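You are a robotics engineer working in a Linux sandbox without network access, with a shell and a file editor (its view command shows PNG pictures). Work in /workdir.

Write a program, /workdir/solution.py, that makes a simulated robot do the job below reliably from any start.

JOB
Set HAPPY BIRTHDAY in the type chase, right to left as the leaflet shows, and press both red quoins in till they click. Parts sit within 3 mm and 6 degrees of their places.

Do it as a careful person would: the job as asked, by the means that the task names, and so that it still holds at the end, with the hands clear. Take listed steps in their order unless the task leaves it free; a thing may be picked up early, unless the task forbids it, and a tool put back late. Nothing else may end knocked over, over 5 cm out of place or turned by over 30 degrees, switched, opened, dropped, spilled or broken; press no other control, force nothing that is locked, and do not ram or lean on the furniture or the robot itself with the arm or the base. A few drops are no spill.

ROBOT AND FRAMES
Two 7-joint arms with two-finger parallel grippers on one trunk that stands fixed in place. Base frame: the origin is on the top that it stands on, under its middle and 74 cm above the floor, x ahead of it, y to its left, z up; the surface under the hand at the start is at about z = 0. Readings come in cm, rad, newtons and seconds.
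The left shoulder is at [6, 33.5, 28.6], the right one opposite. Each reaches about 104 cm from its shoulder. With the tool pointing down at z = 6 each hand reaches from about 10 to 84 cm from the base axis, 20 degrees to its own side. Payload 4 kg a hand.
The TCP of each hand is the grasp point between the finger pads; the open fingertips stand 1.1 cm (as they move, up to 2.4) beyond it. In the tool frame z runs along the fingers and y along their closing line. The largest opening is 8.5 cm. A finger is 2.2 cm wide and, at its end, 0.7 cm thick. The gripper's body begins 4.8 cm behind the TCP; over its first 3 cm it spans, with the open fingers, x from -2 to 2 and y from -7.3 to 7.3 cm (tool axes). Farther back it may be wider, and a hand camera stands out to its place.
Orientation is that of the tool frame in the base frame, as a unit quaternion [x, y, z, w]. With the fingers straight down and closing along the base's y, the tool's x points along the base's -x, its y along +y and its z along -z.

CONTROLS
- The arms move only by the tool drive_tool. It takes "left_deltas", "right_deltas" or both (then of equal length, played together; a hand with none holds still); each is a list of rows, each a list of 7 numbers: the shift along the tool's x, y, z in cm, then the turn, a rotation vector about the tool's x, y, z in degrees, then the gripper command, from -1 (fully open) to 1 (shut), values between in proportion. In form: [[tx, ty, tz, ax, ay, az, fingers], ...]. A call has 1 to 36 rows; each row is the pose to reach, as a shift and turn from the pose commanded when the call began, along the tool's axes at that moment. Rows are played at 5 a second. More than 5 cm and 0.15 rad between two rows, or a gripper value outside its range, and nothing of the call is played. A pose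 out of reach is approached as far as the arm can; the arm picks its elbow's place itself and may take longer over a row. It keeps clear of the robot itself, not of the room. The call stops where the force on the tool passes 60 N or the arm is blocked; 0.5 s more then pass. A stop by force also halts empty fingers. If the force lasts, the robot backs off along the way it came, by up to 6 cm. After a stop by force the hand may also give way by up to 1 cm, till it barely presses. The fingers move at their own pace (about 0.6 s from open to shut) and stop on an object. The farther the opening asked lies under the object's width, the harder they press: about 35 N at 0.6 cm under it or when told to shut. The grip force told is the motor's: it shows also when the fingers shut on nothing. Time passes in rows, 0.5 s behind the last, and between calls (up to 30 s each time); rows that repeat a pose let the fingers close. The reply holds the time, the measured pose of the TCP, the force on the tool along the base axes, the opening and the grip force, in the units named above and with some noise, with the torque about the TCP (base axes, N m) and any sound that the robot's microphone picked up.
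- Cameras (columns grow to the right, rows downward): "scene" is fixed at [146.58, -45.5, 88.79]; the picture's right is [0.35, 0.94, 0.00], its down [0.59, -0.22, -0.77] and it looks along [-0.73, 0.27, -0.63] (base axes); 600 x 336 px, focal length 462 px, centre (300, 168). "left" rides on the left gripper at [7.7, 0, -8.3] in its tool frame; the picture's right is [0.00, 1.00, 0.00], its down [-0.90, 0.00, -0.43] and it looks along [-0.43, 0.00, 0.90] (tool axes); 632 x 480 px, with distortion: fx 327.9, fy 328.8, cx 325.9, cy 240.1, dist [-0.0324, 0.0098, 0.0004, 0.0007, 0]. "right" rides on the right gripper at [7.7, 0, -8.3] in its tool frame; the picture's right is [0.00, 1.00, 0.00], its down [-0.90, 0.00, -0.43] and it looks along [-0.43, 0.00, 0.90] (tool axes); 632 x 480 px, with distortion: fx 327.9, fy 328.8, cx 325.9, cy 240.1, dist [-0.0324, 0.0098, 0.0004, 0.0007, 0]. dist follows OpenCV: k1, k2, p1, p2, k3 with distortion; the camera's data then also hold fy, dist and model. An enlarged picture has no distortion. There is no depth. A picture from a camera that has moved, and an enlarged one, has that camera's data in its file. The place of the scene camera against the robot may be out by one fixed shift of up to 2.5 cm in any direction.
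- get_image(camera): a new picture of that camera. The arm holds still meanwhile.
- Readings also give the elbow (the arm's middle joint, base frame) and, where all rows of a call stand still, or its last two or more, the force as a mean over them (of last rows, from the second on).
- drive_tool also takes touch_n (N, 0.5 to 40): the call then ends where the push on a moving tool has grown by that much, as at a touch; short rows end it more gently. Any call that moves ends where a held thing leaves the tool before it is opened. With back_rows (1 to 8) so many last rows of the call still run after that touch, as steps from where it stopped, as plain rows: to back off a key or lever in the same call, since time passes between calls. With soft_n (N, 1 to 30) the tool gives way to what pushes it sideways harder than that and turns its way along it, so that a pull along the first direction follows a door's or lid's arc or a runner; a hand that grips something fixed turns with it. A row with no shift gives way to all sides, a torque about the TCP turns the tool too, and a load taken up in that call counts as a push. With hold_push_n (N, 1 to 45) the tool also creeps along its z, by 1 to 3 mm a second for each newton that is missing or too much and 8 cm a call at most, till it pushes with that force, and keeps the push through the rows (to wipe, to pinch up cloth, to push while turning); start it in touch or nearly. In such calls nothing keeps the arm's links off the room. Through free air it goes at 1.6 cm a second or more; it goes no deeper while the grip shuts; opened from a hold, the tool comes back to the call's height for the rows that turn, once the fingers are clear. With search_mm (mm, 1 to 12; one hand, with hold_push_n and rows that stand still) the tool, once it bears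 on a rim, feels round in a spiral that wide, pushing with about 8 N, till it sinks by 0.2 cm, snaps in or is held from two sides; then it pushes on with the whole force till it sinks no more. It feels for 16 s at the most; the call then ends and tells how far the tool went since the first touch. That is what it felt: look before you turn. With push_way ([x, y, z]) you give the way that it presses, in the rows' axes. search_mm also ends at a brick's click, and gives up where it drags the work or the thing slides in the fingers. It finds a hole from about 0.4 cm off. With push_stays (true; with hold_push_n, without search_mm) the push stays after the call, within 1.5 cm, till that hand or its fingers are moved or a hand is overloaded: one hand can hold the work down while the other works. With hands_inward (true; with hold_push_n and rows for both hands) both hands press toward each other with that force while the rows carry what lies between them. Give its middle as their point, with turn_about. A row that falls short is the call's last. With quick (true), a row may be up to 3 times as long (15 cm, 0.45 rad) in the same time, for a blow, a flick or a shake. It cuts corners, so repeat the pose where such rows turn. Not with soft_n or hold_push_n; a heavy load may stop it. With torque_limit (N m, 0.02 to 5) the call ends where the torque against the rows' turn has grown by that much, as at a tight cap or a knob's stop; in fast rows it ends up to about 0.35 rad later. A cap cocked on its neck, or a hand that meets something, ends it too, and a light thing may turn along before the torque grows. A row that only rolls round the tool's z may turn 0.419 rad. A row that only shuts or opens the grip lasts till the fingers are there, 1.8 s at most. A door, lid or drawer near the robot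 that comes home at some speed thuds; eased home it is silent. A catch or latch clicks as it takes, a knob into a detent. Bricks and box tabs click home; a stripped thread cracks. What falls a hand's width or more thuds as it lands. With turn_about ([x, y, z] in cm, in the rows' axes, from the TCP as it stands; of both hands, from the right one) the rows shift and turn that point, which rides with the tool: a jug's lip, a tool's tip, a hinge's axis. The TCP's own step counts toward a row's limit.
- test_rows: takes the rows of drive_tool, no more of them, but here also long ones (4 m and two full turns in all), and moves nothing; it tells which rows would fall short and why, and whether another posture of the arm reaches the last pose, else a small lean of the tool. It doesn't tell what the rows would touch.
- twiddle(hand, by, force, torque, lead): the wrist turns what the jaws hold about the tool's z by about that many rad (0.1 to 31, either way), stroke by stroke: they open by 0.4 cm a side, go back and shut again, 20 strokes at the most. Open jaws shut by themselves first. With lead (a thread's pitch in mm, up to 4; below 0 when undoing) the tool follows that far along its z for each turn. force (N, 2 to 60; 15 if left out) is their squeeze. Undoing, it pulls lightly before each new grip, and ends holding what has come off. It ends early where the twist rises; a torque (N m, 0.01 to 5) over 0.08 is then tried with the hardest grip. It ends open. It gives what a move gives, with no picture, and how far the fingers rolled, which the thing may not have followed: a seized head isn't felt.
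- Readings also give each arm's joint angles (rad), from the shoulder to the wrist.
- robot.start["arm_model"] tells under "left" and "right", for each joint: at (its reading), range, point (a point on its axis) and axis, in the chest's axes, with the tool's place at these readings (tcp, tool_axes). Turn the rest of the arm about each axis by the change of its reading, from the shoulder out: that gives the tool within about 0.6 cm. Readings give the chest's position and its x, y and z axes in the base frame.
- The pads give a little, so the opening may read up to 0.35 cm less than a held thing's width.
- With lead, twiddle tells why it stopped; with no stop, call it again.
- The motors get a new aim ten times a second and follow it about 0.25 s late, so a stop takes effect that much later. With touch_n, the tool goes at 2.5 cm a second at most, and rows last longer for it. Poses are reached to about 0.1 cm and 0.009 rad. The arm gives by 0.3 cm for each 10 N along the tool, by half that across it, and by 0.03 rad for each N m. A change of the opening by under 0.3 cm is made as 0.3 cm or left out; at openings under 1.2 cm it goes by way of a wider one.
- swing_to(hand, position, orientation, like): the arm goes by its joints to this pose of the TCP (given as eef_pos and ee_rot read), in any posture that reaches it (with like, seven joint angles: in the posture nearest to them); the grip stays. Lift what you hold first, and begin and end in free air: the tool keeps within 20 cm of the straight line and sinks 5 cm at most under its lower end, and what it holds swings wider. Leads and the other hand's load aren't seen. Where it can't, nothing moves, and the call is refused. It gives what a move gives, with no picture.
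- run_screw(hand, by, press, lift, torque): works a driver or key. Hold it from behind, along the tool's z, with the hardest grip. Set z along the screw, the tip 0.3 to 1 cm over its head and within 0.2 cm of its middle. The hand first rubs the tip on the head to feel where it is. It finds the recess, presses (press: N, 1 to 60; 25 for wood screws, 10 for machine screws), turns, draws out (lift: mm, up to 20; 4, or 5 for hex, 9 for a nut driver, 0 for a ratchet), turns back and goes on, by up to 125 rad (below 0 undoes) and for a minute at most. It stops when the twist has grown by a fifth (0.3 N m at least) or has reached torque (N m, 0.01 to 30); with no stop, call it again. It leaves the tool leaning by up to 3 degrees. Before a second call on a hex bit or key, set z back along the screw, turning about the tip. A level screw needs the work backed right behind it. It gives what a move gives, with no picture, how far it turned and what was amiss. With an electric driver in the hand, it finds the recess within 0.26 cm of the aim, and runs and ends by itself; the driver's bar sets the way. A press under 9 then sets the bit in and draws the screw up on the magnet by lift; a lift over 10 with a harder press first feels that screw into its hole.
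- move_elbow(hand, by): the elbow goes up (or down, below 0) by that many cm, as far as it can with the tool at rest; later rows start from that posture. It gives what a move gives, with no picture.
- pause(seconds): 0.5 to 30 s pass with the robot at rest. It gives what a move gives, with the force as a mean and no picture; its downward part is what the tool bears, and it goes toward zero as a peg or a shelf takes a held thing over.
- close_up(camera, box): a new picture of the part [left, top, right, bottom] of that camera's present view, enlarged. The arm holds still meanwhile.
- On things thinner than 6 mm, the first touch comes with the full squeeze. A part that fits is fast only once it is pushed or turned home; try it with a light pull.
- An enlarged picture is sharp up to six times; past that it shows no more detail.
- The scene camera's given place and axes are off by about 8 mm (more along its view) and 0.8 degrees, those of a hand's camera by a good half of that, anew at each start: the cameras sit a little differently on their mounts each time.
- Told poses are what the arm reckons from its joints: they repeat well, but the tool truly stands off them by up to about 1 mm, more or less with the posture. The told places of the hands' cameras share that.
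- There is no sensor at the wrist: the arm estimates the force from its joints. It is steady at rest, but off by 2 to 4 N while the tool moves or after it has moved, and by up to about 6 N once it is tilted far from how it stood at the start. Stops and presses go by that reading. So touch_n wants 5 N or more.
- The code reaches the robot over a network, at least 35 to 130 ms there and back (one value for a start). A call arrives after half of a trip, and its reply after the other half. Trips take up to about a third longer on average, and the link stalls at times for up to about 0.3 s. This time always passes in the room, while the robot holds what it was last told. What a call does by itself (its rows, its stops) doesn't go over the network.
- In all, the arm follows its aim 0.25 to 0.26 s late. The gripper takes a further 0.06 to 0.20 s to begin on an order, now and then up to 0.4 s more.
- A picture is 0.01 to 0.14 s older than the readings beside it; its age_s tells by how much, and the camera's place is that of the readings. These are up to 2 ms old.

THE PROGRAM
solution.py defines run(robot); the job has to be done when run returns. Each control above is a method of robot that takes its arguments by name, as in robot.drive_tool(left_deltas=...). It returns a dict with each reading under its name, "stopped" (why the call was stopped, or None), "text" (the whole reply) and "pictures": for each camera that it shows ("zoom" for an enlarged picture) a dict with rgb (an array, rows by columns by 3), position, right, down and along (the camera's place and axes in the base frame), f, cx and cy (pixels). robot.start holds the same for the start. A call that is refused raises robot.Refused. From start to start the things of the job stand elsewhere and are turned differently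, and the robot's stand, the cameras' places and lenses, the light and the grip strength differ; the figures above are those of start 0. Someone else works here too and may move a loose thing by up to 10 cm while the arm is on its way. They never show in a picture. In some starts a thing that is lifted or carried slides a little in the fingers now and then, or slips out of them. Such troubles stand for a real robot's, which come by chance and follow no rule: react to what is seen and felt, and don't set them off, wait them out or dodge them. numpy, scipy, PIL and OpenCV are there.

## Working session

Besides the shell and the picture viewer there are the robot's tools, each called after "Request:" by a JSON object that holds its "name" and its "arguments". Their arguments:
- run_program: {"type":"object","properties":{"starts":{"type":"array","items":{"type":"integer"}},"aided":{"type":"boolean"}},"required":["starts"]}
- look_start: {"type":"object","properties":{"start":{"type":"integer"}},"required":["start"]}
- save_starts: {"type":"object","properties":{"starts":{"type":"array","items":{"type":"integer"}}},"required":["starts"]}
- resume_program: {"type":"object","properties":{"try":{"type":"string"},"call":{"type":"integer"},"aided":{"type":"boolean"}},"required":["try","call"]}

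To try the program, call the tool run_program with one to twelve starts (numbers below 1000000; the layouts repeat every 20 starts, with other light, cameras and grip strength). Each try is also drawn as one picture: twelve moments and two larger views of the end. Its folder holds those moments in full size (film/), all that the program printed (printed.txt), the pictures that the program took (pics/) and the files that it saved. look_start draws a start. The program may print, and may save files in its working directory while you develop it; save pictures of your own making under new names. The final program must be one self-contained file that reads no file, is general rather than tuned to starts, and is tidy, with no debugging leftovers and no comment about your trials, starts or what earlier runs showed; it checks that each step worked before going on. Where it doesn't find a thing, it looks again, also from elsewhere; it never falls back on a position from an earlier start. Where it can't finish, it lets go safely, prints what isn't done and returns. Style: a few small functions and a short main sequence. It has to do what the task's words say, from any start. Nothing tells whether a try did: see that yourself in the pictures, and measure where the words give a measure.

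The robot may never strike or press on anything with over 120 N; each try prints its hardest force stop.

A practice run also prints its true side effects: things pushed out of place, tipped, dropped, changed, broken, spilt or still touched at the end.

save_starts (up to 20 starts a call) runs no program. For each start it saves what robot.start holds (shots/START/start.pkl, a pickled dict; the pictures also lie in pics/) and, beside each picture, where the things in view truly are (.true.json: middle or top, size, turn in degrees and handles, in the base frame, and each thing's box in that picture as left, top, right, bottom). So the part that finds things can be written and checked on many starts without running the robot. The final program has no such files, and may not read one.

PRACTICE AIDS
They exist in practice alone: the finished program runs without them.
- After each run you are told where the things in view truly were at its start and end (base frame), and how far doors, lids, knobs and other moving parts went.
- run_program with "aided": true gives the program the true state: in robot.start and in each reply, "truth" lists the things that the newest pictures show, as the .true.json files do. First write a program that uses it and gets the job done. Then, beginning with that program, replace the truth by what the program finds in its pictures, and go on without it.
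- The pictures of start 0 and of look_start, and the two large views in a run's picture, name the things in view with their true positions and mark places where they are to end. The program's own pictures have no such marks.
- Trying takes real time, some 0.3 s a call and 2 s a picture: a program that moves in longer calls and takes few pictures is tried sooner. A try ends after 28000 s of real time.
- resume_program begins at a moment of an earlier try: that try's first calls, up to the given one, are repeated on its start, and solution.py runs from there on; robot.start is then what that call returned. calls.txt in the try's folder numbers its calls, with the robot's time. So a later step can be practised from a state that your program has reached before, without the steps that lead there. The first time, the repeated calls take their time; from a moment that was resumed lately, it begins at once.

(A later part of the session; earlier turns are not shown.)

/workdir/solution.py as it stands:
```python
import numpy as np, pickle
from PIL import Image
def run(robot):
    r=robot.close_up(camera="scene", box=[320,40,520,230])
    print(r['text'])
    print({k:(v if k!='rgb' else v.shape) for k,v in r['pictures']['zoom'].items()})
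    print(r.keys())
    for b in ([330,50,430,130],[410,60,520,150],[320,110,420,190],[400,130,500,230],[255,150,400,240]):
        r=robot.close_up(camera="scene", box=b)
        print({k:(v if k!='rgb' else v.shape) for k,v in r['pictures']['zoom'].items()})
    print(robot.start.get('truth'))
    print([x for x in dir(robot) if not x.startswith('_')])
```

Request:
{"name": "run_program", "arguments": {"starts": [8], "aided": true}}

```text
start 8: the program ran to its end; ended at 1 s after 6 calls; force stops 0; side effects: none; picture: runs/003_start8/film.png
truly, at the start (base frame, cm): wooden letter h block middle [30.8, -1.9, 1.2], turned 137.0 degrees; wooden letter a block middle [73.4, 0.4, 1.2], turned -116.0 degrees; wooden letter p block middle [35.3, -11.6, 1.2], turned -86.0 degrees; wooden letter p block middle [45.1, 7.2, 1.2], turned 65.0 degrees; wooden letter y block middle [69.4, 6.3, 1.2], turned 179.0 degrees; wooden letter b block middle [78.2, -13.4, 1.2], turned 58.0 degrees; wooden letter i block middle [47.0, -19.7, 1.2], turned -23.0 degrees; wooden letter r block middle [90.4, -5.0, 1.2], turned 173.0 degrees; wooden letter t block middle [29.1, 2.7, 1.2], turned 70.0 degrees; wooden letter h block middle [59.6, 4.6, 1.2], turned 92.0 degrees; wooden letter d block middle [55.2, 8.4, 1.2], turned 96.0 degrees; wooden letter a block middle [20.3, 1.3, 1.2], turned -74.0 degrees; wooden letter y block middle [31.8, 16.8, 1.2], turned -105.0 degrees; red quoin middle [55.5, -15.7, 1.0], turned 89.0 degrees; red quoin middle [77.9, -5.8, 1.0], turned -80.0 degrees; type leaflet middle [58.7, 23.0, 13.3], turned -3.0 degrees
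truly, at the end (base frame, cm): wooden letter h block middle [30.8, -1.9, 1.2], turned 137.0 degrees; wooden letter a block middle [73.4, 0.4, 1.2], turned -116.0 degrees; wooden letter p block middle [35.3, -11.6, 1.2], turned -86.0 degrees; wooden letter p block middle [45.1, 7.2, 1.2], turned 65.0 degrees; wooden letter y block middle [69.4, 6.3, 1.2], turned 179.0 degrees; wooden letter b block middle [78.2, -13.4, 1.2], turned 58.0 degrees; wooden letter i block middle [47.0, -19.7, 1.2], turned -23.0 degrees; wooden letter r block middle [90.4, -5.0, 1.2], turned 173.0 degrees; wooden letter t block middle [29.1, 2.7, 1.2], turned 70.0 degrees; wooden letter h block middle [59.6, 4.6, 1.2], turned 92.0 degrees; wooden letter d block middle [55.2, 8.4, 1.2], turned 96.0 degrees; wooden letter a block middle [20.3, 1.3, 1.2], turned -74.0 degrees; wooden letter y block middle [31.8, 16.8, 1.2], turned -105.0 degrees; red quoin middle [55.5, -15.7, 1.0], turned 89.0 degrees; red quoin middle [77.9, -5.8, 1.0], turned -80.0 degrees; type leaflet middle [58.7, 23.0, 13.3], turned -3.0 degrees
'rgb': (336, 600, 3)}
{'position': array([103.07, -66.07,  60.36]), 'right': array([0.7383, 0.6745, 0.    ]), 'down': array([ 0.3477, -0.3806, -0.8569]), 'along': array([-0.578 ,  0.6327, -0.5155]), 'f': 1666.9, 'cx': 197.3, 'cy': 67.2, 'age_s': 0.09, 'rgb': (336, 600, 3)}
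[{'name': 'wooden letter h block', 'centre': [30.8, -1.9, 1.2], 'size': [1.8, 2.4, 2.3], 'yaw': 137.0, 'tilt': 0, 'foot_top_z': [0.0, 2.3]}, {'name': 'wooden letter a block', 'centre': [73.4, 0.4, 1.2], 'size': [2.0, 2.4, 2.3], 'yaw': -116.0, 'tilt': 0, 'foot_top_z': [0.0, 2.3]}, {'name': 'wooden letter p block', 'centre': [35.3, -11.6, 1.2], 'size': [1.6, 2.4, 2.3], 'yaw': -86.0, 'tilt': 0, 'foot_top_z': [0.0, 2.3]}, {'name': 'wooden letter p block', 'centre': [45.1, 7.2, 1.2], 'size': [1.6, 2.4, 2.3], 'yaw': 65.0, 'tilt': 0, 'foot_top_z': [0.0, 2.3]}, {'name': 'wooden letter y block', 'centre': [69.4, 6.3, 1.2], 'size': [2.0, 2.4, 2.3], 'yaw': 179.0, 'tilt': 0, 'foot_top_z': [0.0, 2.3]}, {'name': 'wooden letter b block', 'centre': [78.2, -13.4, 1.2], 'size': [1.8, 2.4, 2.3], 'yaw': 58.0, 'tilt': 0, 'foot_top_z': [0.0, 2.3]}, {'name': 'wooden letter i block', 'centre': [47.0, -19.7, 1.2], 'size': [1.0, 2.4, 2.3], 'yaw': -23.0, 'tilt': 0, 'foot_top_z': [0.0, 2.3]}, {'name': 'wooden letter r block', 'centre': [90.4, -5.0, 1.2], 'size': [1.8, 2.4, 2.3], 'yaw': 173.0, 'tilt': 0, 'foot_top_z': [0.0, 2.3]}, {'name': 'wooden letter t block', 'centre': [29.1, 2.7, 1.2], 'size': [1.7, 2.4, 2.3], 'yaw': 70.0, 'tilt': 0, 'foot_top_z': [0.0, 2.3]}, {'name': 'wooden letter h block', 'centre': [59.6, 4.6, 1.2], 'size': [1.8, 2.4, 2.3], 'yaw': 92.0, 'tilt': 0, 'foot_top_z': [0.0, 2.3]}, {'name': 'wooden letter d block', 'centre': [55.2, 8.4, 1.2], 'size': [1.9, 2.4, 2.3], 'yaw': 96.0, 'tilt': 0, 'foot_top_z': [0.0, 2.3]}, {'name': 'wooden letter a block', 'centre': [20.3, 1.3, 1.2], 'size': [2.0, 2.4, 2.3], 'yaw': -74.0, 'tilt': 0, 'foot_top_z': [0.0, 2.3]}, {'name': 'wooden letter y block', 'centre': [31.8, 16.8, 1.2], 'size': [2.0, 2.4, 2.3], 'yaw': -105.0, 'tilt': 0, 'foot_top_z':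 [0.0, 2.3]}, {'name': 'red quoin', 'centre': [55.5, -15.7, 1.0], 'size': [2.0, 2.4, 2.0], 'yaw': 89.0, 'tilt': 0, 'foot_top_z': [0.0, 2.1]}, {'name': 'red quoin', 'centre': [77.9, -5.8, 1.0], 'size': [2.0, 2.4, 2.0], 'yaw': -80.0, 'tilt': 0, 'foot_top_z': [0.0, 2.1]}, {'name': 'type leaflet', 'centre': [58.7, 23.0, 13.3], 'size': [42.0, 19.3, 26.5], 'yaw': -3.0, 'tilt': 0, 'foot_top_z': [0.0, 26.5]}]
['Refused', 'start']
```

```bash
cd /workdir && ls -R runs | head -60; cat runs/003_start8/printed.txt | cut -c1-600; cat runs/003_start8/calls.txt
```

```text
runs:
003_start8

runs/003_start8:
calls.txt
film
film.png
pics
printed.txt
solution.py

runs/003_start8/film:
00_0s.png
01_0s.png
02_0s.png
03_0s.png
04_0s.png
05_0s.png
06_1s.png
07_1s.png
08_1s.png
09_1s.png
10_1s.png
11_1s.png

runs/003_start8/pics:
000_left.json
000_left.png
000_right.json
000_right.png
000_scene.json
000_scene.png
001_zoom.json
001_zoom.png
002_zoom.json
002_zoom.png
003_zoom.json
003_zoom.png
004_zoom.json
004_zoom.png
005_zoom.json
005_zoom.png
006_zoom.json
006_zoom.png
1.77 times; it has an f, cx and cy of its own
{'position': array([103.07, -66.07,  60.36]), 'right': array([0.7383, 0.6745, 0.    ]), 'down': array([ 0.3477, -0.3806, -0.8569]), 'along': array([-0.578 ,  0.6327, -0.5155]), 'f': 789.6, 'cx': 87.8, 'cy': 226.4, 'age_s': 0.094, 'rgb': (336, 600, 3)}
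dict_keys(['stopped', 'text', '1.77 times; it has an f, cx and cy of its own', 'truth', 'pictures'])
{'position': array([103.07, -66.07,  60.36]), 'right': array([0.7383, 0.6745, 0.    ]), 'down': array([ 0.3477, -0.3806, -0.8569]), 'along': array([-0.578 ,  0.6327, -0.5155]), 'f': 1875.2, 'cx': -36.0, 'cy': 495.6, 'age_s': 0.085, 'rgb': (336, 600, 3)}
{'position': array([103.07, -66.07,  60.36]), 'right': array([0.7383, 0.6745, 0.    ]), 'down': array([ 0.3477, -0.3806, -0.8569]), 'along': array([-0.578 ,  0.6327, -0.5155]), 'f': 1666.9, 'cx': -316.0, 'cy': 403.2, 'age_s': 0.108, 'rgb': (336, 600, 3)}
{'position': array([103.07, -66.07,  60.36]), 'right': array([0.7383, 0.6745, 0.    ]), 'down': array([ 0.3477, -0.3806, -0.8569]), 'along': array([-0.578 ,  0.6327, -0.5155]), 'f': 1875.2, 'cx': 6.0, 'cy': 243.6, 'age_s': 0.099, 'rgb': (336, 600, 3)}
{'position': array([103.07, -66.07,  60.36]), 'right': array([0.7383, 0.6745, 0.    ]), 'down': array([ 0.3477, -0.3806, -0.8569]), 'along': array([-0.578 ,  0.6327, -0.5155]), 'f': 1500.2, 'cx': -204.0, 'cy': 127.7, 'age_s': 0.099, 'rgb': (336, 600, 3)}
{'position': array([103.07, -66.07,  60.36]), 'right': array([0.7383, 0.6745, 0.    ]), 'down': array([ 0.3477, -0.3806, -0.8569]), 'along': array([-0.578 ,  0.6327, -0.5155]), 'f': 1666.9, 'cx': 197.3, 'cy': 67.2, 'age_s': 0.09, 'rgb': (336, 600, 3)}
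[{'name': 'wooden letter h block', 'centre': [30.8, -1.9, 1.2], 'size': [1.8, 2.4, 2.3], 'yaw': 137.0, 'tilt': 0, 'foot_top_z': [0.0, 2.3]}, {'name': 'wooden letter a block', 'centre': [73.4, 0.4, 1.2], 'size': [2.0, 2.4, 2.3], 'yaw': -116.0, 'tilt': 0, 'foot_top_z': [0.0, 2.3]}, {'name': 'wooden letter p block', 'centre': [35.3, -11.6, 1.2], 'size': [1.6, 2.4, 2.3], 'yaw': -86.0, 'tilt': 0, 'foot_top_z': [0.0, 2.3]}, {'name': 'wooden letter p block', 'centre': [45.1, 7.2, 1.2], 'size': [1.6, 2.4, 2.3], 'yaw': 65.0, 'tilt': 0, 'foot_top_z': [0.0, 2.3]}, {'name': 'wooden letter y block', 'centr
['Refused', 'start']
1 0.1 s close_up
2 0.1 s close_up
3 0.2 s close_up
4 0.3 s close_up
5 0.4 s close_up
6 0.5 s close_up
```

View /workdir/runs/003_start8/film.png

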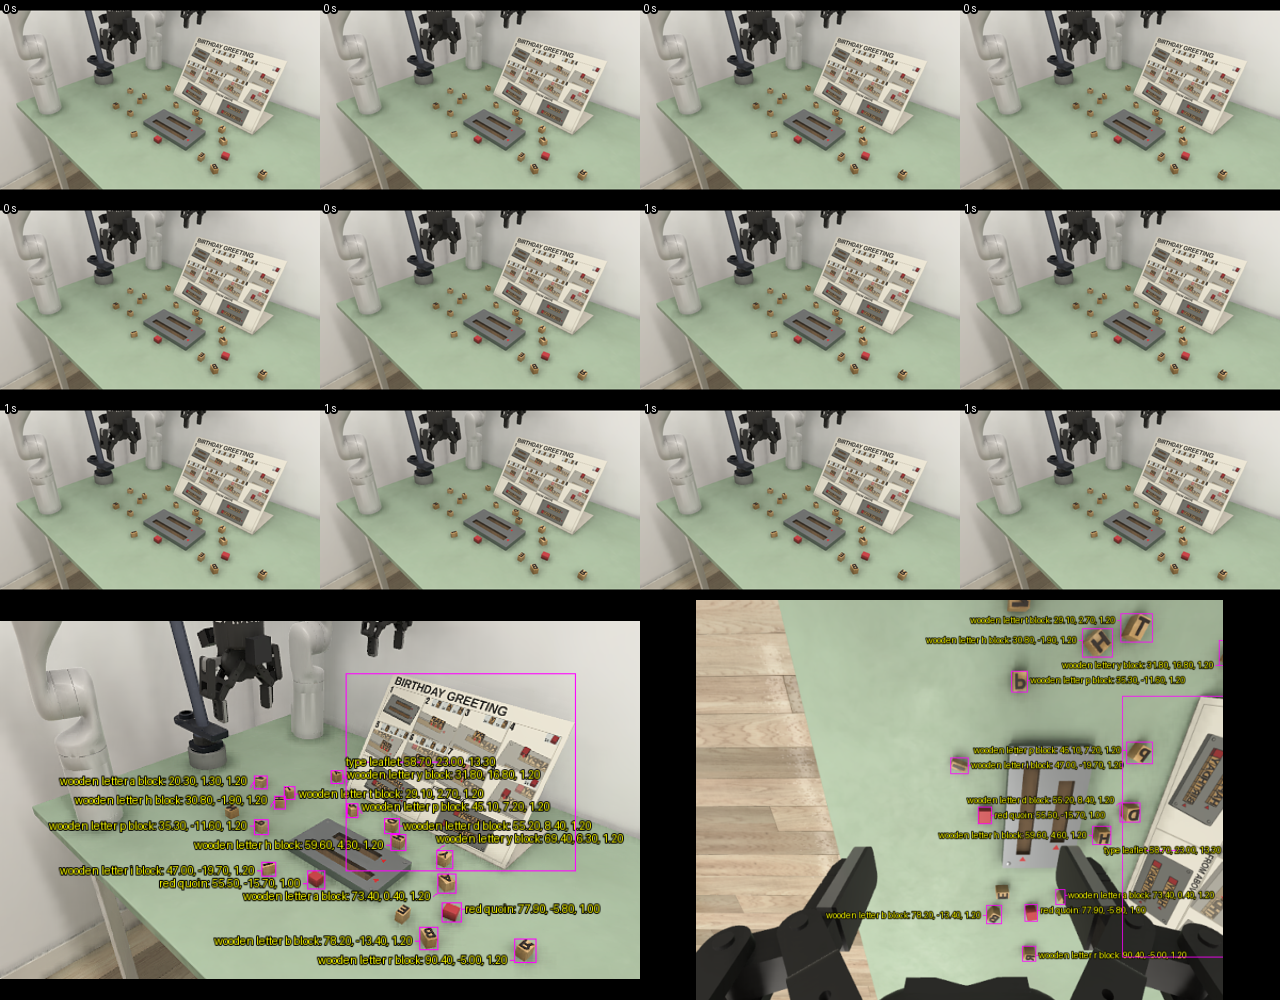

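```bash
cd /workdir && python3 - <<'E'
import cv2,numpy as np
ims=[cv2.imread(f'runs/003_start8/pics/00{i}_zoom.png') for i in range(1,7)]
M=np.vstack([np.hstack(ims[i:i+2]) for i in (0,2,4)])
cv2.imwrite('view/a.png',cv2.resize(M,None,fx=1.5,fy=1.5,interpolation=cv2.INTER_CUBIC))
E
```

```text
(no output)
```

View /workdir/view/a.png

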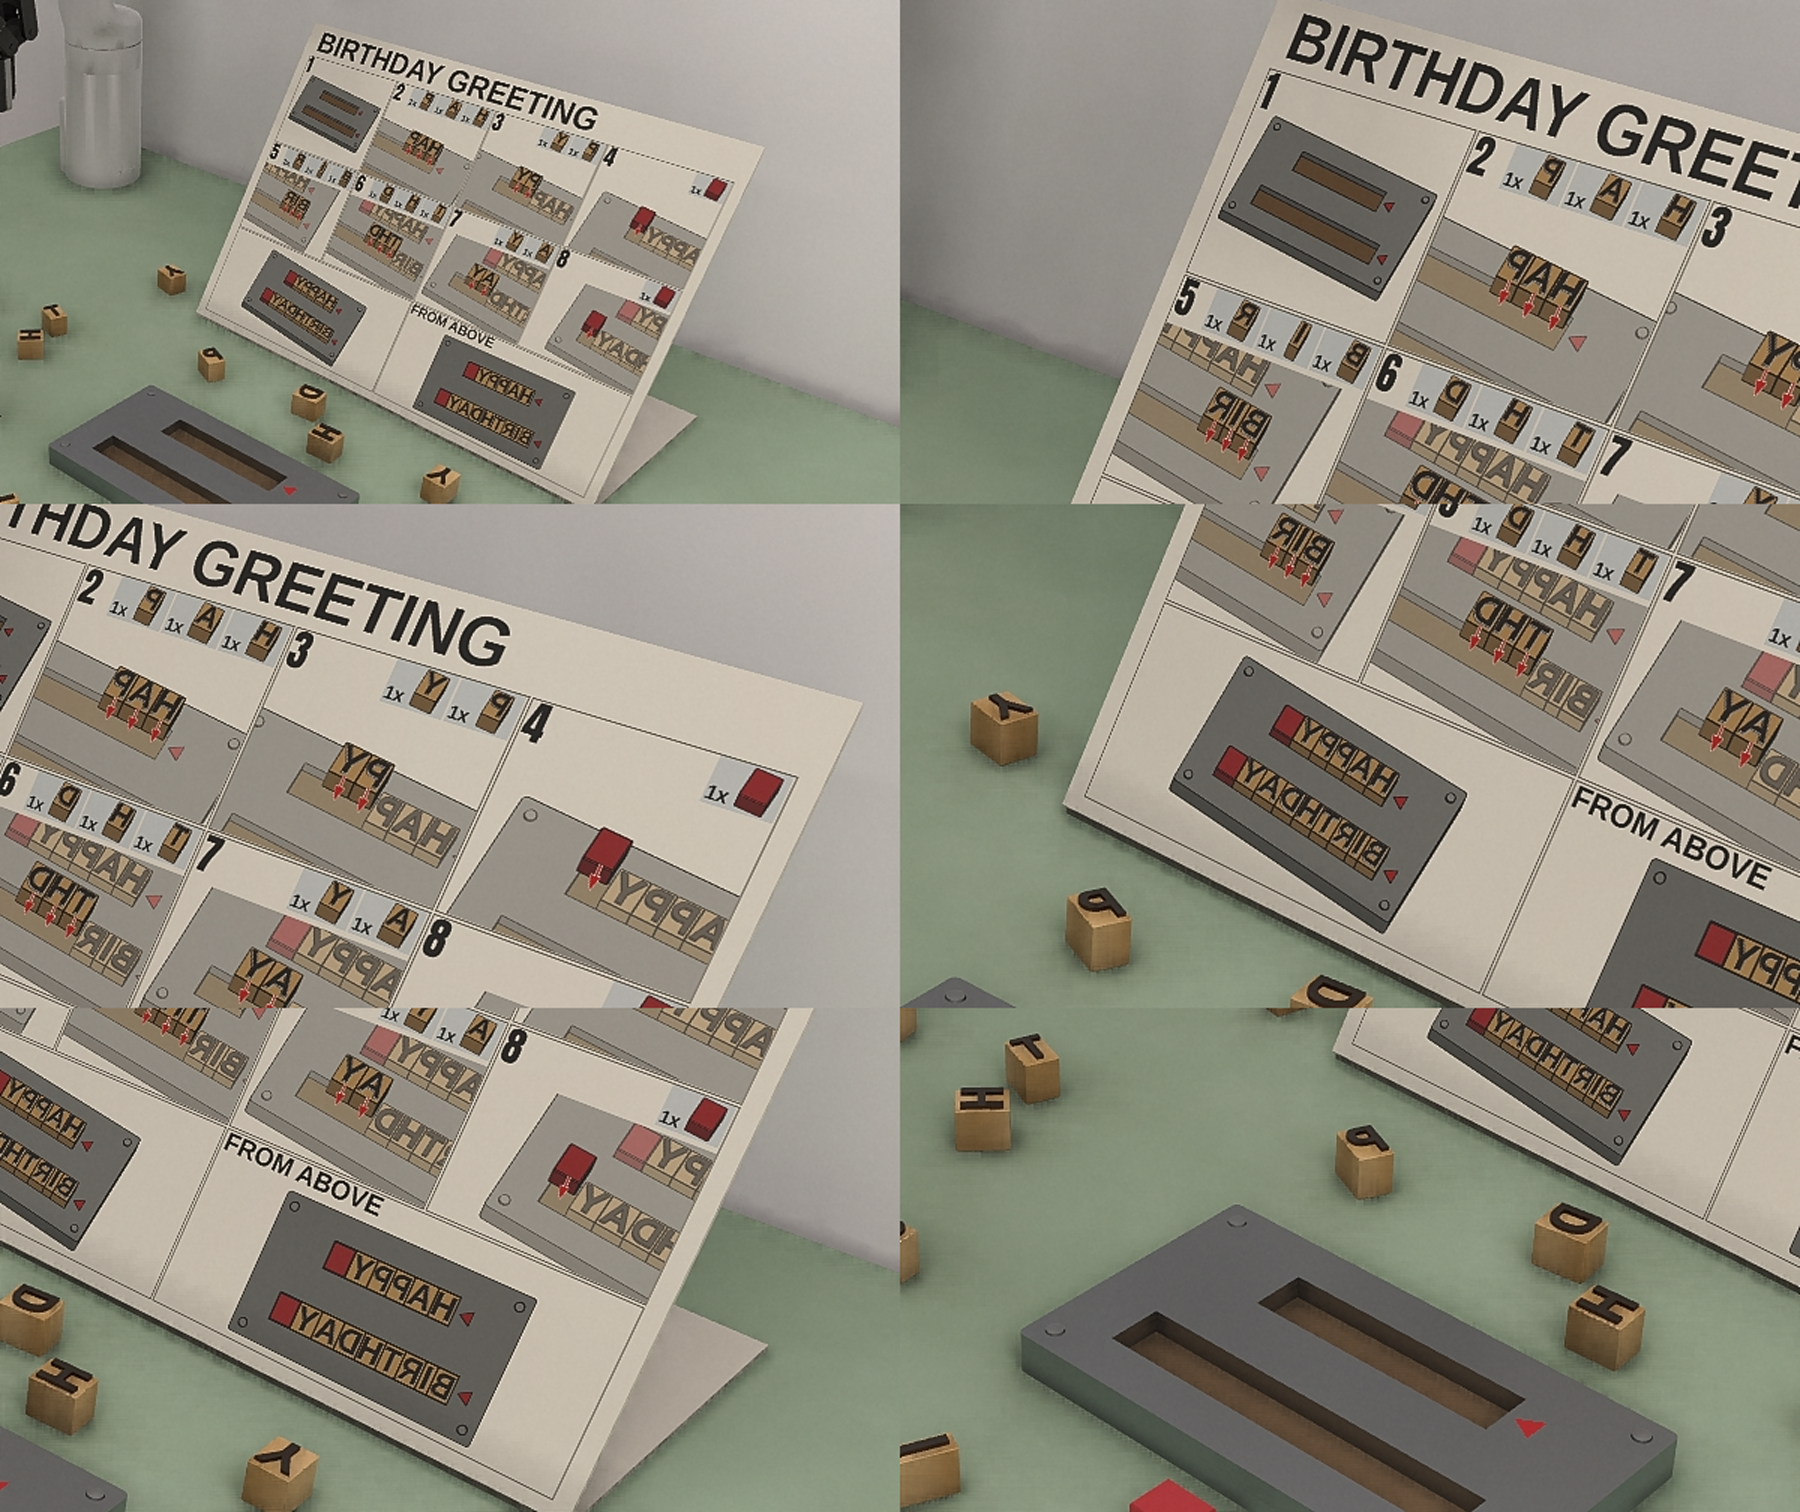

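```bash
cd /workdir && cat > dev/base.py <<'E'
import numpy as np, pickle, cv2, time
from scipy.spatial.transform import Rotation as Rot
np.set_printoptions(precision=3,suppress=True,linewidth=160)
def down(yaw,pitch=0):
    # yaw: direction (deg) in which the camera looks (tool -x); pitch: turn about tool y
    return Rot.from_euler('z',yaw,degrees=True).as_matrix()@np.diag([-1.,1,-1])@Rot.from_euler('y',pitch,degrees=True).as_matrix()
class Arm:
    def __init__(s,robot,side):
        s.robot=robot;s.side=side;s.grip=-1;s.read(robot.start)
    def read(s,r):
        if s.side+'_eef_pos' in r:
            s.r=r
            s.p=np.array(r[s.side+'_eef_pos']);s.R=Rot.from_quat(r[s.side+'_ee_rot']).as_matrix();s.q=np.array(r[s.side+'_joint angles'])
            s.F=np.array(r[s.side+'_contact_force']);s.gap=r[s.side+'_finger_gap']
    def rows(s,p,R,step=4,astep=.13,grip=None,hold=0):
        d=s.R.T@(np.array(p)-s.p);w=Rot.from_matrix(s.R.T@R).as_rotvec()
        n=int(max(1,np.ceil(np.linalg.norm(d)/step),np.ceil(np.linalg.norm(w)/astep)))
        g=s.grip if grip is None else grip
        rows=[[*map(float,d*k/n),*map(float,np.degrees(w)*k/n),g] for k in range(1,n+1)]
        return rows+[rows[-1]]*hold
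    def go(s,p,R=None,step=4,grip=None,hold=0,verbose=True,**kw):
        if R is None:R=s.R
        if grip is not None:s.grip=grip
        r=s.robot.drive_tool(**{s.side+'_deltas':s.rows(p,R,step,hold=hold)},**kw);s.read(r)
        if verbose:print(r['clock'],'go',np.array(p),'err',s.p-p,np.degrees(Rot.from_matrix(s.R@R.T).as_rotvec()),'F',s.F,'gap',s.gap,r[s.side+'_gripper_force'],'q',s.q,r['stopped'],list(r.get('pictures',{})))
        return r
    def pic(s): return s.robot.get_image(camera=s.side)['pictures'][s.side]
    def zoom(s,box): return s.robot.close_up(camera=s.side,box=[float(b) for b in box])['pictures']['zoom']
def proj(c,P):
    d=np.array(P,float)-c['position'];z=d@c['along']
    return np.stack([c['cx']+c['f']*(d@c['right'])/z,c['cy']+c.get('fy',c['f'])*(d@c['down'])/z],-1)
def zoomat(a,c,P,half):
    u,v=proj(c,P);h=half*c['f']/((np.array(P)-c['position'])@c['along'])
    return a.zoom([u-h*632/480,v-h,u+h*632/480,v+h])
E
cat > dev/e1.py <<'E'
def run(robot):
    a=Arm(robot,'right')
    r=a.go([52,-5,22],down(0,25.4)); print(r['text'])
    c=a.pic();print({k:v for k,v in c.items() if k!='rgb'})
    print(a.R.T@(c['position']-a.p))
    r=a.go([57,-5,14],down(0,25.4))
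    c=a.pic();print(a.R.T@(c['position']-a.p))
    zoomat(a,c,[55,-5,1.5],8)
    # quoin
    for yaw in (-63,-153,27):
        d=np.array([np.cos(np.radians(yaw)),np.sin(np.radians(yaw)),0])
        P=np.array([77.8,-30.4,1])
        a.go(P+[0,0,12]-d*(3 if yaw!=-153 else 0),down(yaw))
        c=a.pic();print(a.R.T@(c['position']-a.p))
        zoomat(a,c,P,2.5)
    a.go([60,-15,15],down(0),grip=1,hold=4)
    a.pic()
    for g in (0.5,0.3,0,-.5):
        a.go([60,-15,15],down(0),grip=g,hold=4)
    print(robot.test_rows(right_deltas=[[-32,9,13,0,0,0,-1]])['text'])
    print(robot.test_rows(right_deltas=[[0,0,0,0,0,170,-1]])['text'])
    print(robot.test_rows(right_deltas=[[0,0,0,0,0,-170,-1]])['text'])
    print(robot.test_rows(right_deltas=[[46,-12,13,0,0,0,-1]])['text'])
    print(robot.test_rows(right_deltas=[[6,-12,13,0,0,0,-1]]))
E
cat dev/base.py dev/e1.py > solution.py
```

```text
(no output)
```

Request:
{"name": "run_program", "arguments": {"starts": [0]}}

```text
start 0: the program ran to its end; ended at 24 s after 25 calls; force stops 0; side effects: none; picture: runs/004_start0/film.png
truly, at the start (base frame, cm): wooden letter h block middle [53.6, -17.4, 1.2], turned 104.0 degrees; wooden letter a block middle [60.6, -16.0, 1.2], turned 124.0 degrees; wooden letter p block middle [64.0, 5.0, 1.2], turned 53.0 degrees; wooden letter p block middle [50.2, 5.9, 1.2], turned -25.0 degrees; wooden letter y block middle [77.7, 8.6, 1.2], turned 82.0 degrees; wooden letter b block middle [79.6, -13.1, 1.2], turned -168.0 degrees; wooden letter i block middle [35.6, -16.1, 1.2], turned 114.0 degrees; wooden letter r block middle [92.4, -6.4, 1.2], turned -128.0 degrees; wooden letter t block middle [41.2, -23.3, 1.2], turned -17.0 degrees; wooden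 letter h block middle [57.0, 10.3, 1.2], turned -163.0 degrees; wooden letter d block middle [17.3, -1.0, 1.2], turned -176.0 degrees; wooden letter a block middle [41.9, -3.1, 1.2], turned -6.0 degrees; wooden letter y block middle [29.2, 8.4, 1.2], turned 34.0 degrees; red quoin middle [71.9, 1.3, 1.0], turned -169.0 degrees; red quoin middle [77.8, -30.4, 1.0], turned -63.0 degrees; type leaflet middle [55.7, 25.5, 13.3], turned 4.0 degrees
truly, at the end (base frame, cm): wooden letter h block middle [53.6, -17.4, 1.2], turned 104.0 degrees; wooden letter a block middle [60.6, -16.0, 1.2], turned 124.0 degrees; wooden letter p block middle [64.0, 5.0, 1.2], turned 53.0 degrees; wooden letter p block middle [50.2, 5.9, 1.2], turned -25.0 degrees; wooden letter y block middle [77.7, 8.6, 1.2], turned 82.0 degrees; wooden letter b block middle [79.6, -13.1, 1.2], turned -168.0 degrees; wooden letter i block middle [35.6, -16.1, 1.2], turned 114.0 degrees; wooden letter r block middle [92.4, -6.4, 1.2], turned -128.0 degrees; wooden letter t block middle [41.2, -23.3, 1.2], turned -17.0 degrees; wooden letter h block middle [57.0, 10.3, 1.2], turned -163.0 degrees; wooden letter a block middle [41.9, -3.1, 1.2], turned -6.0 degrees; wooden letter y block middle [29.2, 8.4, 1.2], turned 34.0 degrees; red quoin middle [71.9, 1.3, 1.0], turned -169.0 degrees; red quoin middle [77.8, -30.4, 1.0], turned -63.0 degrees; wooden letter e block middle [72.3, -11.9, 1.2], turned 2.0 degrees; type leaflet middle [55.7, 25.5, 13.3], turned 4.0 degrees
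[1.   , 0.002, 0.   ]), 'along': array([ 0.   , -0.004, -1.   ]), 'f': 327.9, 'cx': 325.9, 'cy': 240.1, 'fy': 328.8, 'dist': array([-0.032,  0.01 ,  0.   ,  0.001,  0.   ]), 'model': 'radial', 'age_s': 0.015}
[ 7.631  0.062 -8.246]
2.8 go [57 -5 14] err [-0.02  0.04  0.04] [0.025 0.142 0.112] F [-1.7  0.7 -2.4] gap 8.52 0.1 q [ 0.265  1.262 -0.845  0.463  0.531  1.923  2.492] None []
[ 7.604  0.031 -8.281]
5.5 go [ 76.438 -27.727  13.   ] err [-0.078 -0.083  0.01 ] [ 0.135 -0.217 -0.44 ] F [ 1.9 -0.8 -2.2] gap 8.52 0.0 q [-0.026  1.234 -0.642  0.382  0.599  1.59   1.836] None []
[ 7.669  0.067 -8.187]
8.7 go [ 77.8 -30.4  13. ] err [ 0.   -0.05  0.01] [ 0.138 -0.085  0.072] F [ 0.8  0.7 -2.1] gap 8.52 0.0 q [ 0.016  1.335 -0.489  0.087  0.476  1.728  0.414] None []
[ 7.73   0.042 -8.301]
15.1 go [ 75.127 -31.762  13.   ] err [ 0.213  0.042 -0.02 ] [ -0.027   0.112 -13.105] F [ 1.2 -1.2 -2.6] gap 8.52 0.0 q [-0.18   1.375 -1.609  0.492  1.511  1.763  3.061] None []
[ 7.584  0.02  -8.235]
17.8 go [ 60 -15  15] err [-0.06 -0.04 -0.03] [-0.229 -0.115  0.   ] F [-0.3 -0.6 -1.5] gap 0.0 26.1 q [-0.204  1.271 -1.595  1.248  1.297  1.689  2.079] None []
19.4 go [ 60 -15  15] err [0.07 0.02 0.05] [-0.229 -0.115  0.   ] F [-0.1 -0.2 -1.4] gap 2.07 0.1 q [-0.201  1.269 -1.595  1.241  1.297  1.691  2.082] None []
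21.0 go [ 60 -15  15] err [-0.01  0.   -0.02] [0.344 0.229 0.   ] F [ 0.2 -0.2 -1.8] gap 3.0 0.1 q [-0.208  1.272 -1.599  1.243  1.29   1.686  2.086] None []
22.5 go [ 60 -15  15] err [-0.01  0.01 -0.02] [-0.229 -0.115  0.   ] F [ 0.1 -0.2 -2.8] gap 4.29 0.1 q [-0.202  1.269 -1.593  1.246  1.295  1.688  2.08 ] None []
24.1 go [ 60 -15  15] err [ 0.   -0.04  0.  ] [0.229 0.    0.115] F [-1.5  0.3 -3.1] gap 6.39 0.1 q [-0.208  1.271 -1.597  1.244  1.292  1.686  2.086] None []
right hand would fall short: row 1 (row 1: joint 4 at its end (1 is at the shoulder); short by 18.6 cm and 0.0 rad; no clear posture reaches the last pose from here)
every row is in reach
right hand would fall short: row 1 (row 1: joint 6, 7 at its end (1 is at the shoulder); short by 0.2 cm and 1.937 rad; another posture of the arm reaches the last pose)
right hand would fall short: row 1 (row 1: joint 4 at its end (1 is at the shoulder); short by 13.0 cm and 0.0 rad; no clear posture reaches the last pose from here; it does with the tool turned by [-0.367, 0.367, 0.0] rad about the base axes)
{'stopped': None, 'text': 'every row is in reach', 'every row is in reach': '', 'pictures': {}}
```

```bash
cd /workdir && head -c 2500 runs/004_start0/printed.txt; ls runs/004_start0/pics/*.png; cat > dev/m.py <<'E'
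import cv2,numpy as np,sys
# montage: m.py out cols scale files...
out,cols,sc=sys.argv[1],int(sys.argv[2]),float(sys.argv[3]);fs=sys.argv[4:]
ims=[]
for f in fs:
    im=cv2.imread(f); c=np.zeros((480,632,3),np.uint8); k=min(632/im.shape[1],480/im.shape[0]); im=cv2.resize(im,None,fx=k,fy=k); c[:im.shape[0],:im.shape[1]]=im[:480,:632]
    c=cv2.resize(c,None,fx=sc,fy=sc,interpolation=cv2.INTER_AREA if sc<1 else cv2.INTER_CUBIC)
    cv2.putText(c,f.split('/')[-1][:-4],(4,14),0,.5,(0,255,255),1);ims.append(c)
while len(ims)%cols: ims.append(np.zeros_like(ims[0]))
cv2.imwrite('/workdir/view/'+out+'.png',np.vstack([np.hstack(ims[i:i+cols]) for i in range(0,len(ims),cols)]))
E
python3 dev/m.py a 3 1 $(ls runs/004_start0/pics/*.png | tail -n +4)
```

```text
1.6 go [52 -5 22] err [-0.01  0.04 -0.08] [-0.198  0.142  0.162] F [-0.5  0.5 -1.6] gap 8.52 0.1 q [ 0.206  1.08  -0.908  0.691  0.463  1.916  2.353] None []
clock: 1.6
left_eef_pos: [42.06, 18.54, 34.31]
left_ee_rot: [0.0, 1.0, 0.0, 0.0]
left_contact_force: [0.0, 0.1, -0.2]
left_wrist_torque: [-0.02, -0.08, -0.03]
left_finger_gap: 8.52
left_gripper_force: 0.1
left_joint angles: [-0.031, 0.223, -0.522, 1.52, 0.112, 1.428, 2.646]
left_elbow: [14.99, 33.9, 69.7]
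right_eef_pos: [51.99, -4.96, 21.92]
right_ee_rot: [-0.001, 0.975, -0.002, -0.221]
right_contact_force: [-0.5, 0.5, -1.6]
right_wrist_torque: [0.03, -0.18, 0.14]
right_finger_gap: 8.52
right_gripper_force: 0.1
right_joint angles: [0.206, 1.08, -0.908, 0.691, 0.463, 1.916, 2.353]
right_elbow: [42.2, -26.19, 48.91]
right joints allow a turn about the tool's z of: [5.934, -0.873]
chest position: [-0.0, 0.0, 28.59]
chest axes: [[1.0, 0.0001, 0.0], [-0.0001, 1.0, 0.0], [0.0, 0.0, 1.0]]
{'position': array([48.66, -4.87, 32.65]), 'right': array([-0.002,  1.   , -0.004]), 'down': array([1.   , 0.002, 0.   ]), 'along': array([ 0.   , -0.004, -1.   ]), 'f': 327.9, 'cx': 325.9, 'cy': 240.1, 'fy': 328.8, 'dist': array([-0.032,  0.01 ,  0.   ,  0.001,  0.   ]), 'model': 'radial', 'age_s': 0.015}
[ 7.631  0.062 -8.246]
2.8 go [57 -5 14] err [-0.02  0.04  0.04] [0.025 0.142 0.112] F [-1.7  0.7 -2.4] gap 8.52 0.1 q [ 0.265  1.262 -0.845  0.463  0.531  1.923  2.492] None []
[ 7.604  0.031 -8.281]
5.5 go [ 76.438 -27.727  13.   ] err [-0.078 -0.083  0.01 ] [ 0.135 -0.217 -0.44 ] F [ 1.9 -0.8 -2.2] gap 8.52 0.0 q [-0.026  1.234 -0.642  0.382  0.599  1.59   1.836] None []
[ 7.669  0.067 -8.187]
8.7 go [ 77.8 -30.4  13. ] err [ 0.   -0.05  0.01] [ 0.138 -0.085  0.072] F [ 0.8  0.7 -2.1] gap 8.52 0.0 q [ 0.016  1.335 -0.489  0.087  0.476  1.728  0.414] None []
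[ 7.73   0.042 -8.301]
15.1 go [ 75.127 -31.762  13.   ] err [ 0.213  0.042 -0.02 ] [ -0.027   0.112 -13.105] F [ 1.2 -1.2 -2.6] gap 8.52 0.0 q [-0.18   1.375 -1.609  0.492  1.511  1.763  3.061] None []
[ 7.584  0.02  -8.235]
17.8 go [ 60 -15  15] err [-0.06 -0.04 -0.03] [-0.229 -0.115  0.   ] F [-0.3 -0.6 -1.5] gap 0.0 26.1 q [-0.204  1.271 -1.595  1.248  1.297  1.689  2.079] None []
19.4 go [ 60 -15  15] err [0.07 0.02 0.05] [-0.229 -0.115  0.   ] F [-0.1 -0.2 -1.4] gap 2.07 0.1 q [-0.201  1.269 -1.595  1.241  1.297  1.691  2.082] None []
21.0 go [ 60 -15  15] err [-0.01  0.   -0.02] [0.344 0.229 0.   ] F [ 0.2 -0.2 -1.8] gap 3.0 0.1 q [-0.208  1.272 -1.599  1.243runs/004_start0/pics/000_left.png
runs/004_start0/pics/000_right.png
runs/004_start0/pics/000_scene.png
runs/004_start0/pics/002_right.png
runs/004_start0/pics/004_right.png
runs/004_start0/pics/005_zoom.png
runs/004_start0/pics/008_right.png
runs/004_start0/pics/009_zoom.png
runs/004_start0/pics/011_right.png
runs/004_start0/pics/012_zoom.png
runs/004_start0/pics/015_right.png
runs/004_start0/pics/016_zoom.png
runs/004_start0/pics/018_right.png
```

View /workdir/view/a.png

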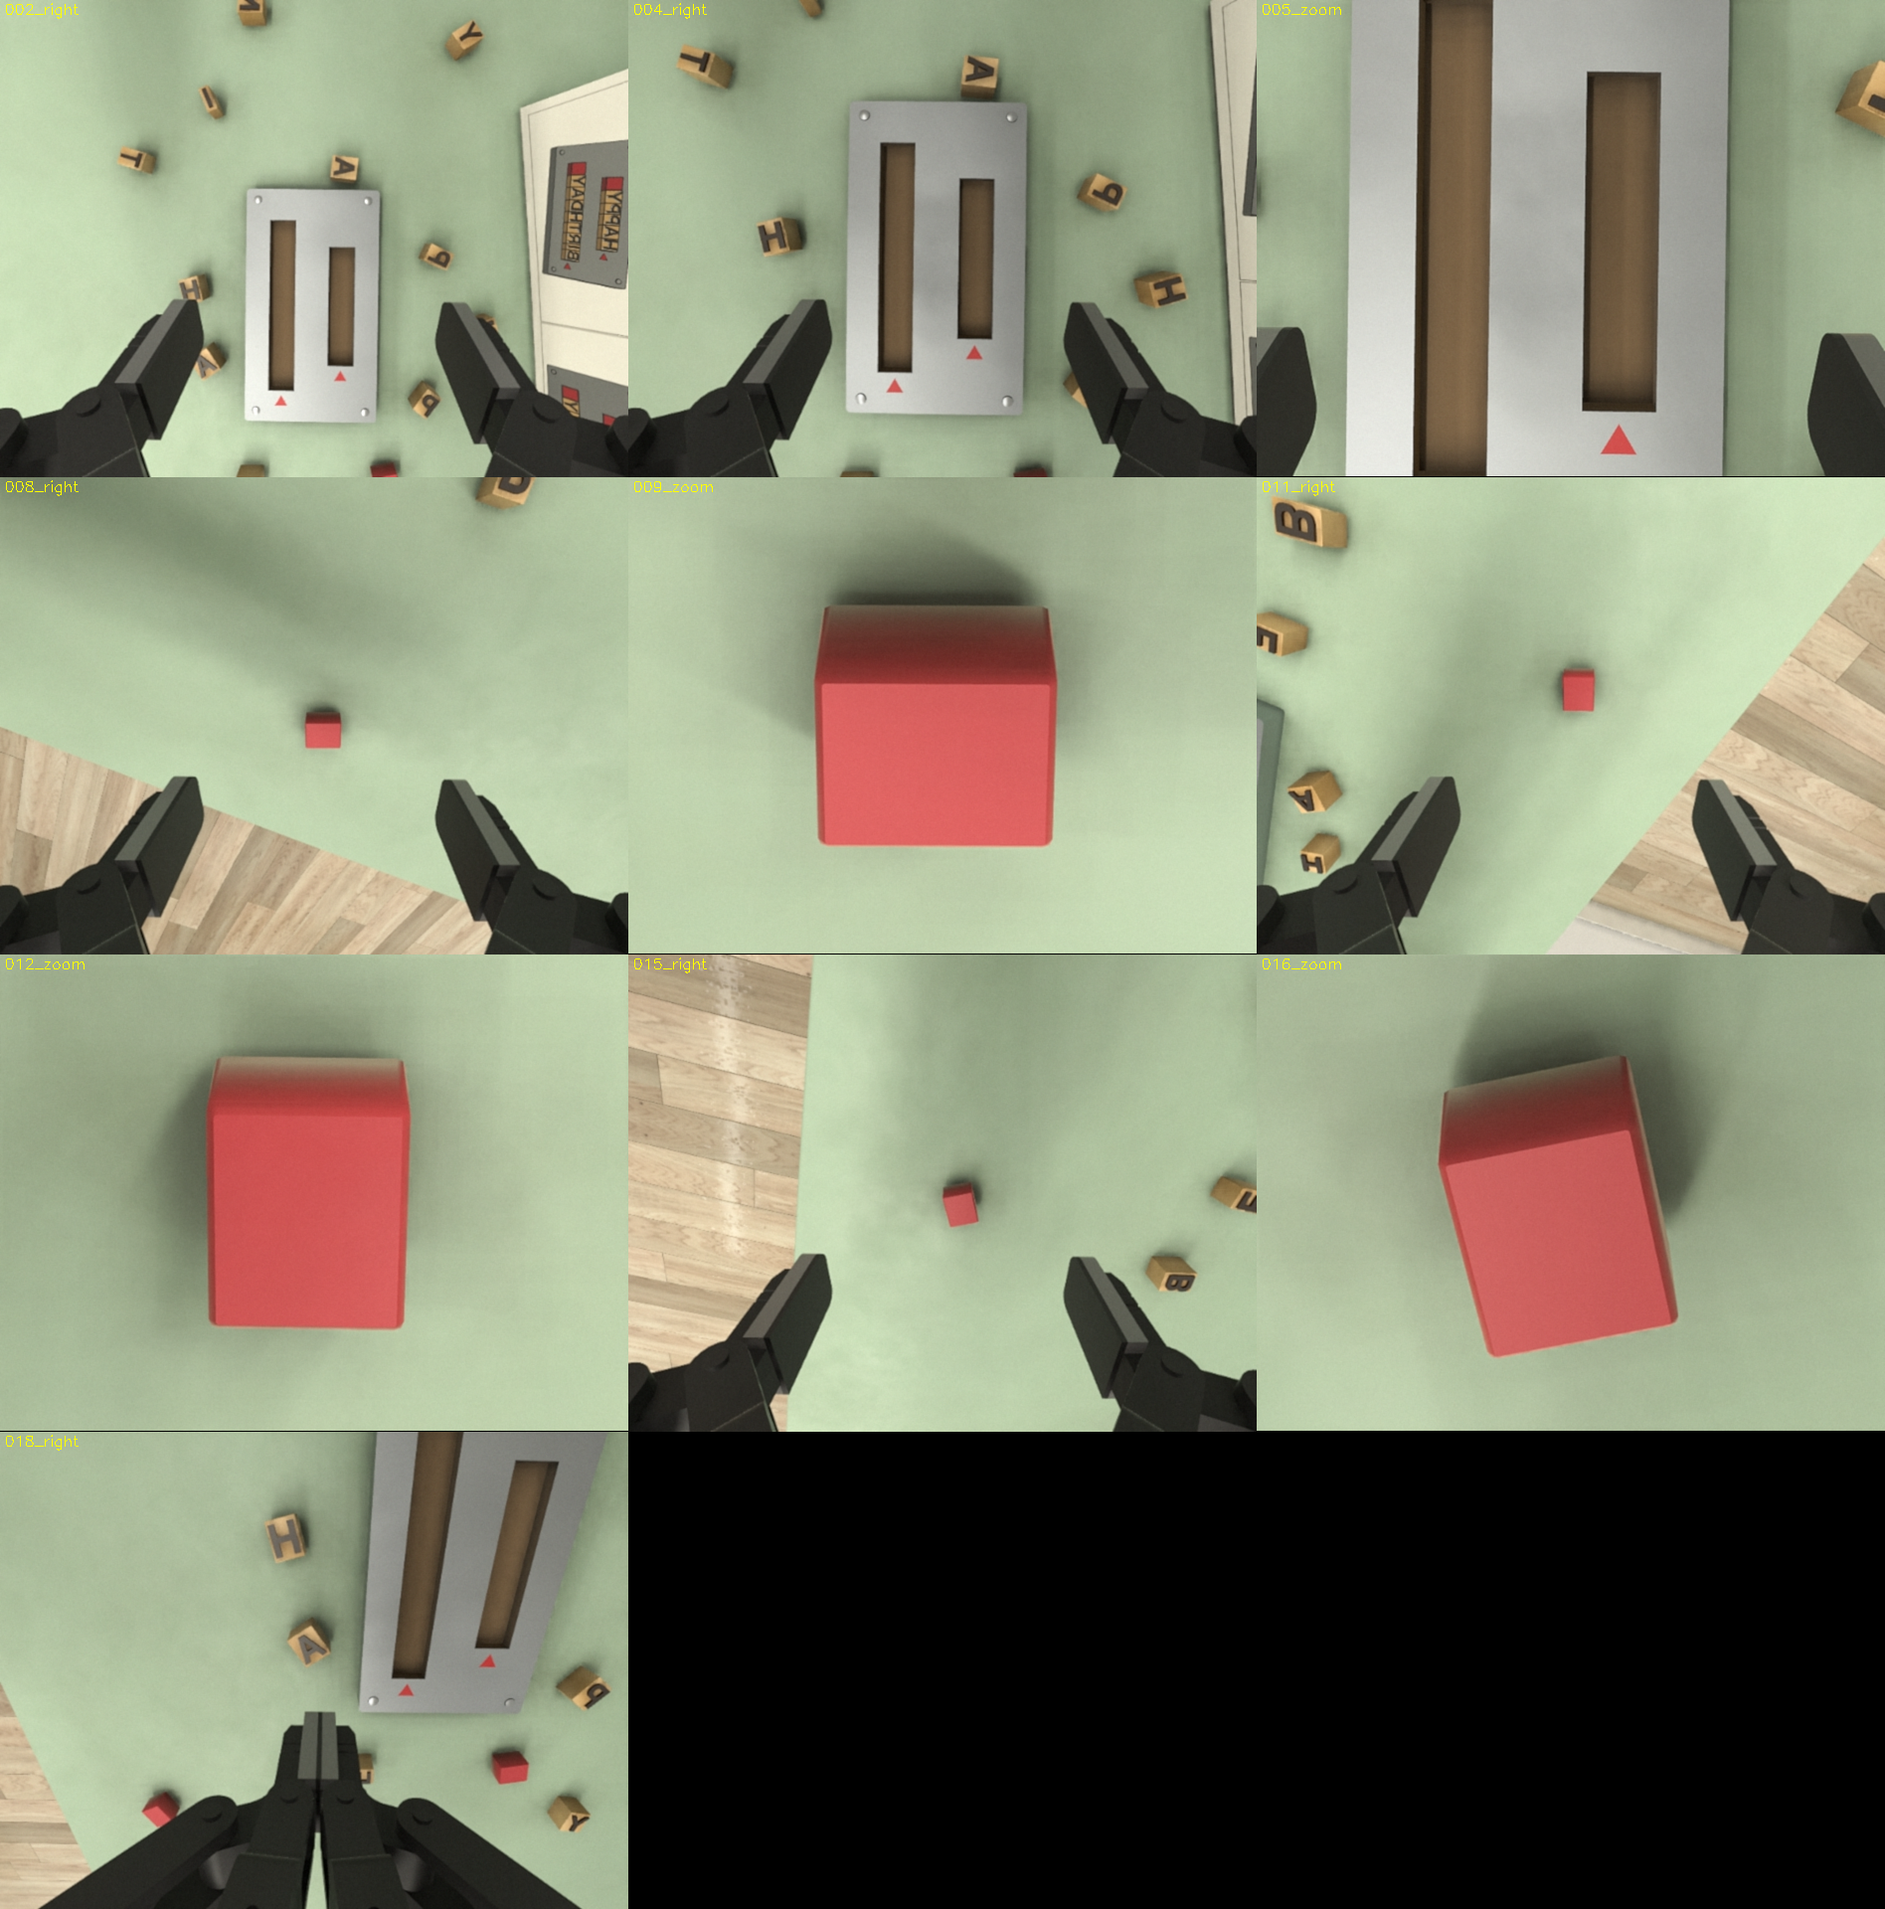

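```bash
cd /workdir && cat > dev/e2.py <<'E'
def show(a,r,tag):
    a.read(r)
    s=f"{tag} {r.get('clock')} {a.p} {np.array(r.get('right_ee_rot',[0]))} q{a.q} F{a.F}"
    if 'right' in r['pictures']:
        c=r['pictures']['right'];s+=f"\n      cam {c['position']} {np.round(c['along']*1e4)} {np.round(c['right']*1e4)} off {a.R.T@(c['position']-a.p)} age {c['age_s']}"
    print(s)
def run(robot):
    a=Arm(robot,'right')
    r=a.go([57,-5,14],down(0,0))
    for k in range(3):
        r=robot.get_image(camera='right');show(a,r,'img')
    print(r['text'])
    for k in range(3):
        show(a,robot.pause(seconds=0.5),'pause')
    show(a,robot.get_image(camera='right'),'img')
    for k in range(4):
        show(a,robot.drive_tool(right_deltas=[[0,0,0,0,0,0,-1]]*2),'zero')
        show(a,robot.get_image(camera='right'),'img')
    for k in range(4):
        show(a,robot.drive_tool(right_deltas=[[0,0.03,0,0,0,0,-1]]*2),'y.03')
        show(a,robot.get_image(camera='right'),'img')
    for k in range(2):
        show(a,robot.drive_tool(right_deltas=[[0,0,2,0,0,0,-1]]),'z2')
        show(a,robot.get_image(camera='right'),'img')
    print(robot.start['arm_model']['right']['at'])
E
cat dev/base.py dev/e2.py > solution.py
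```

```text
(no output)
```

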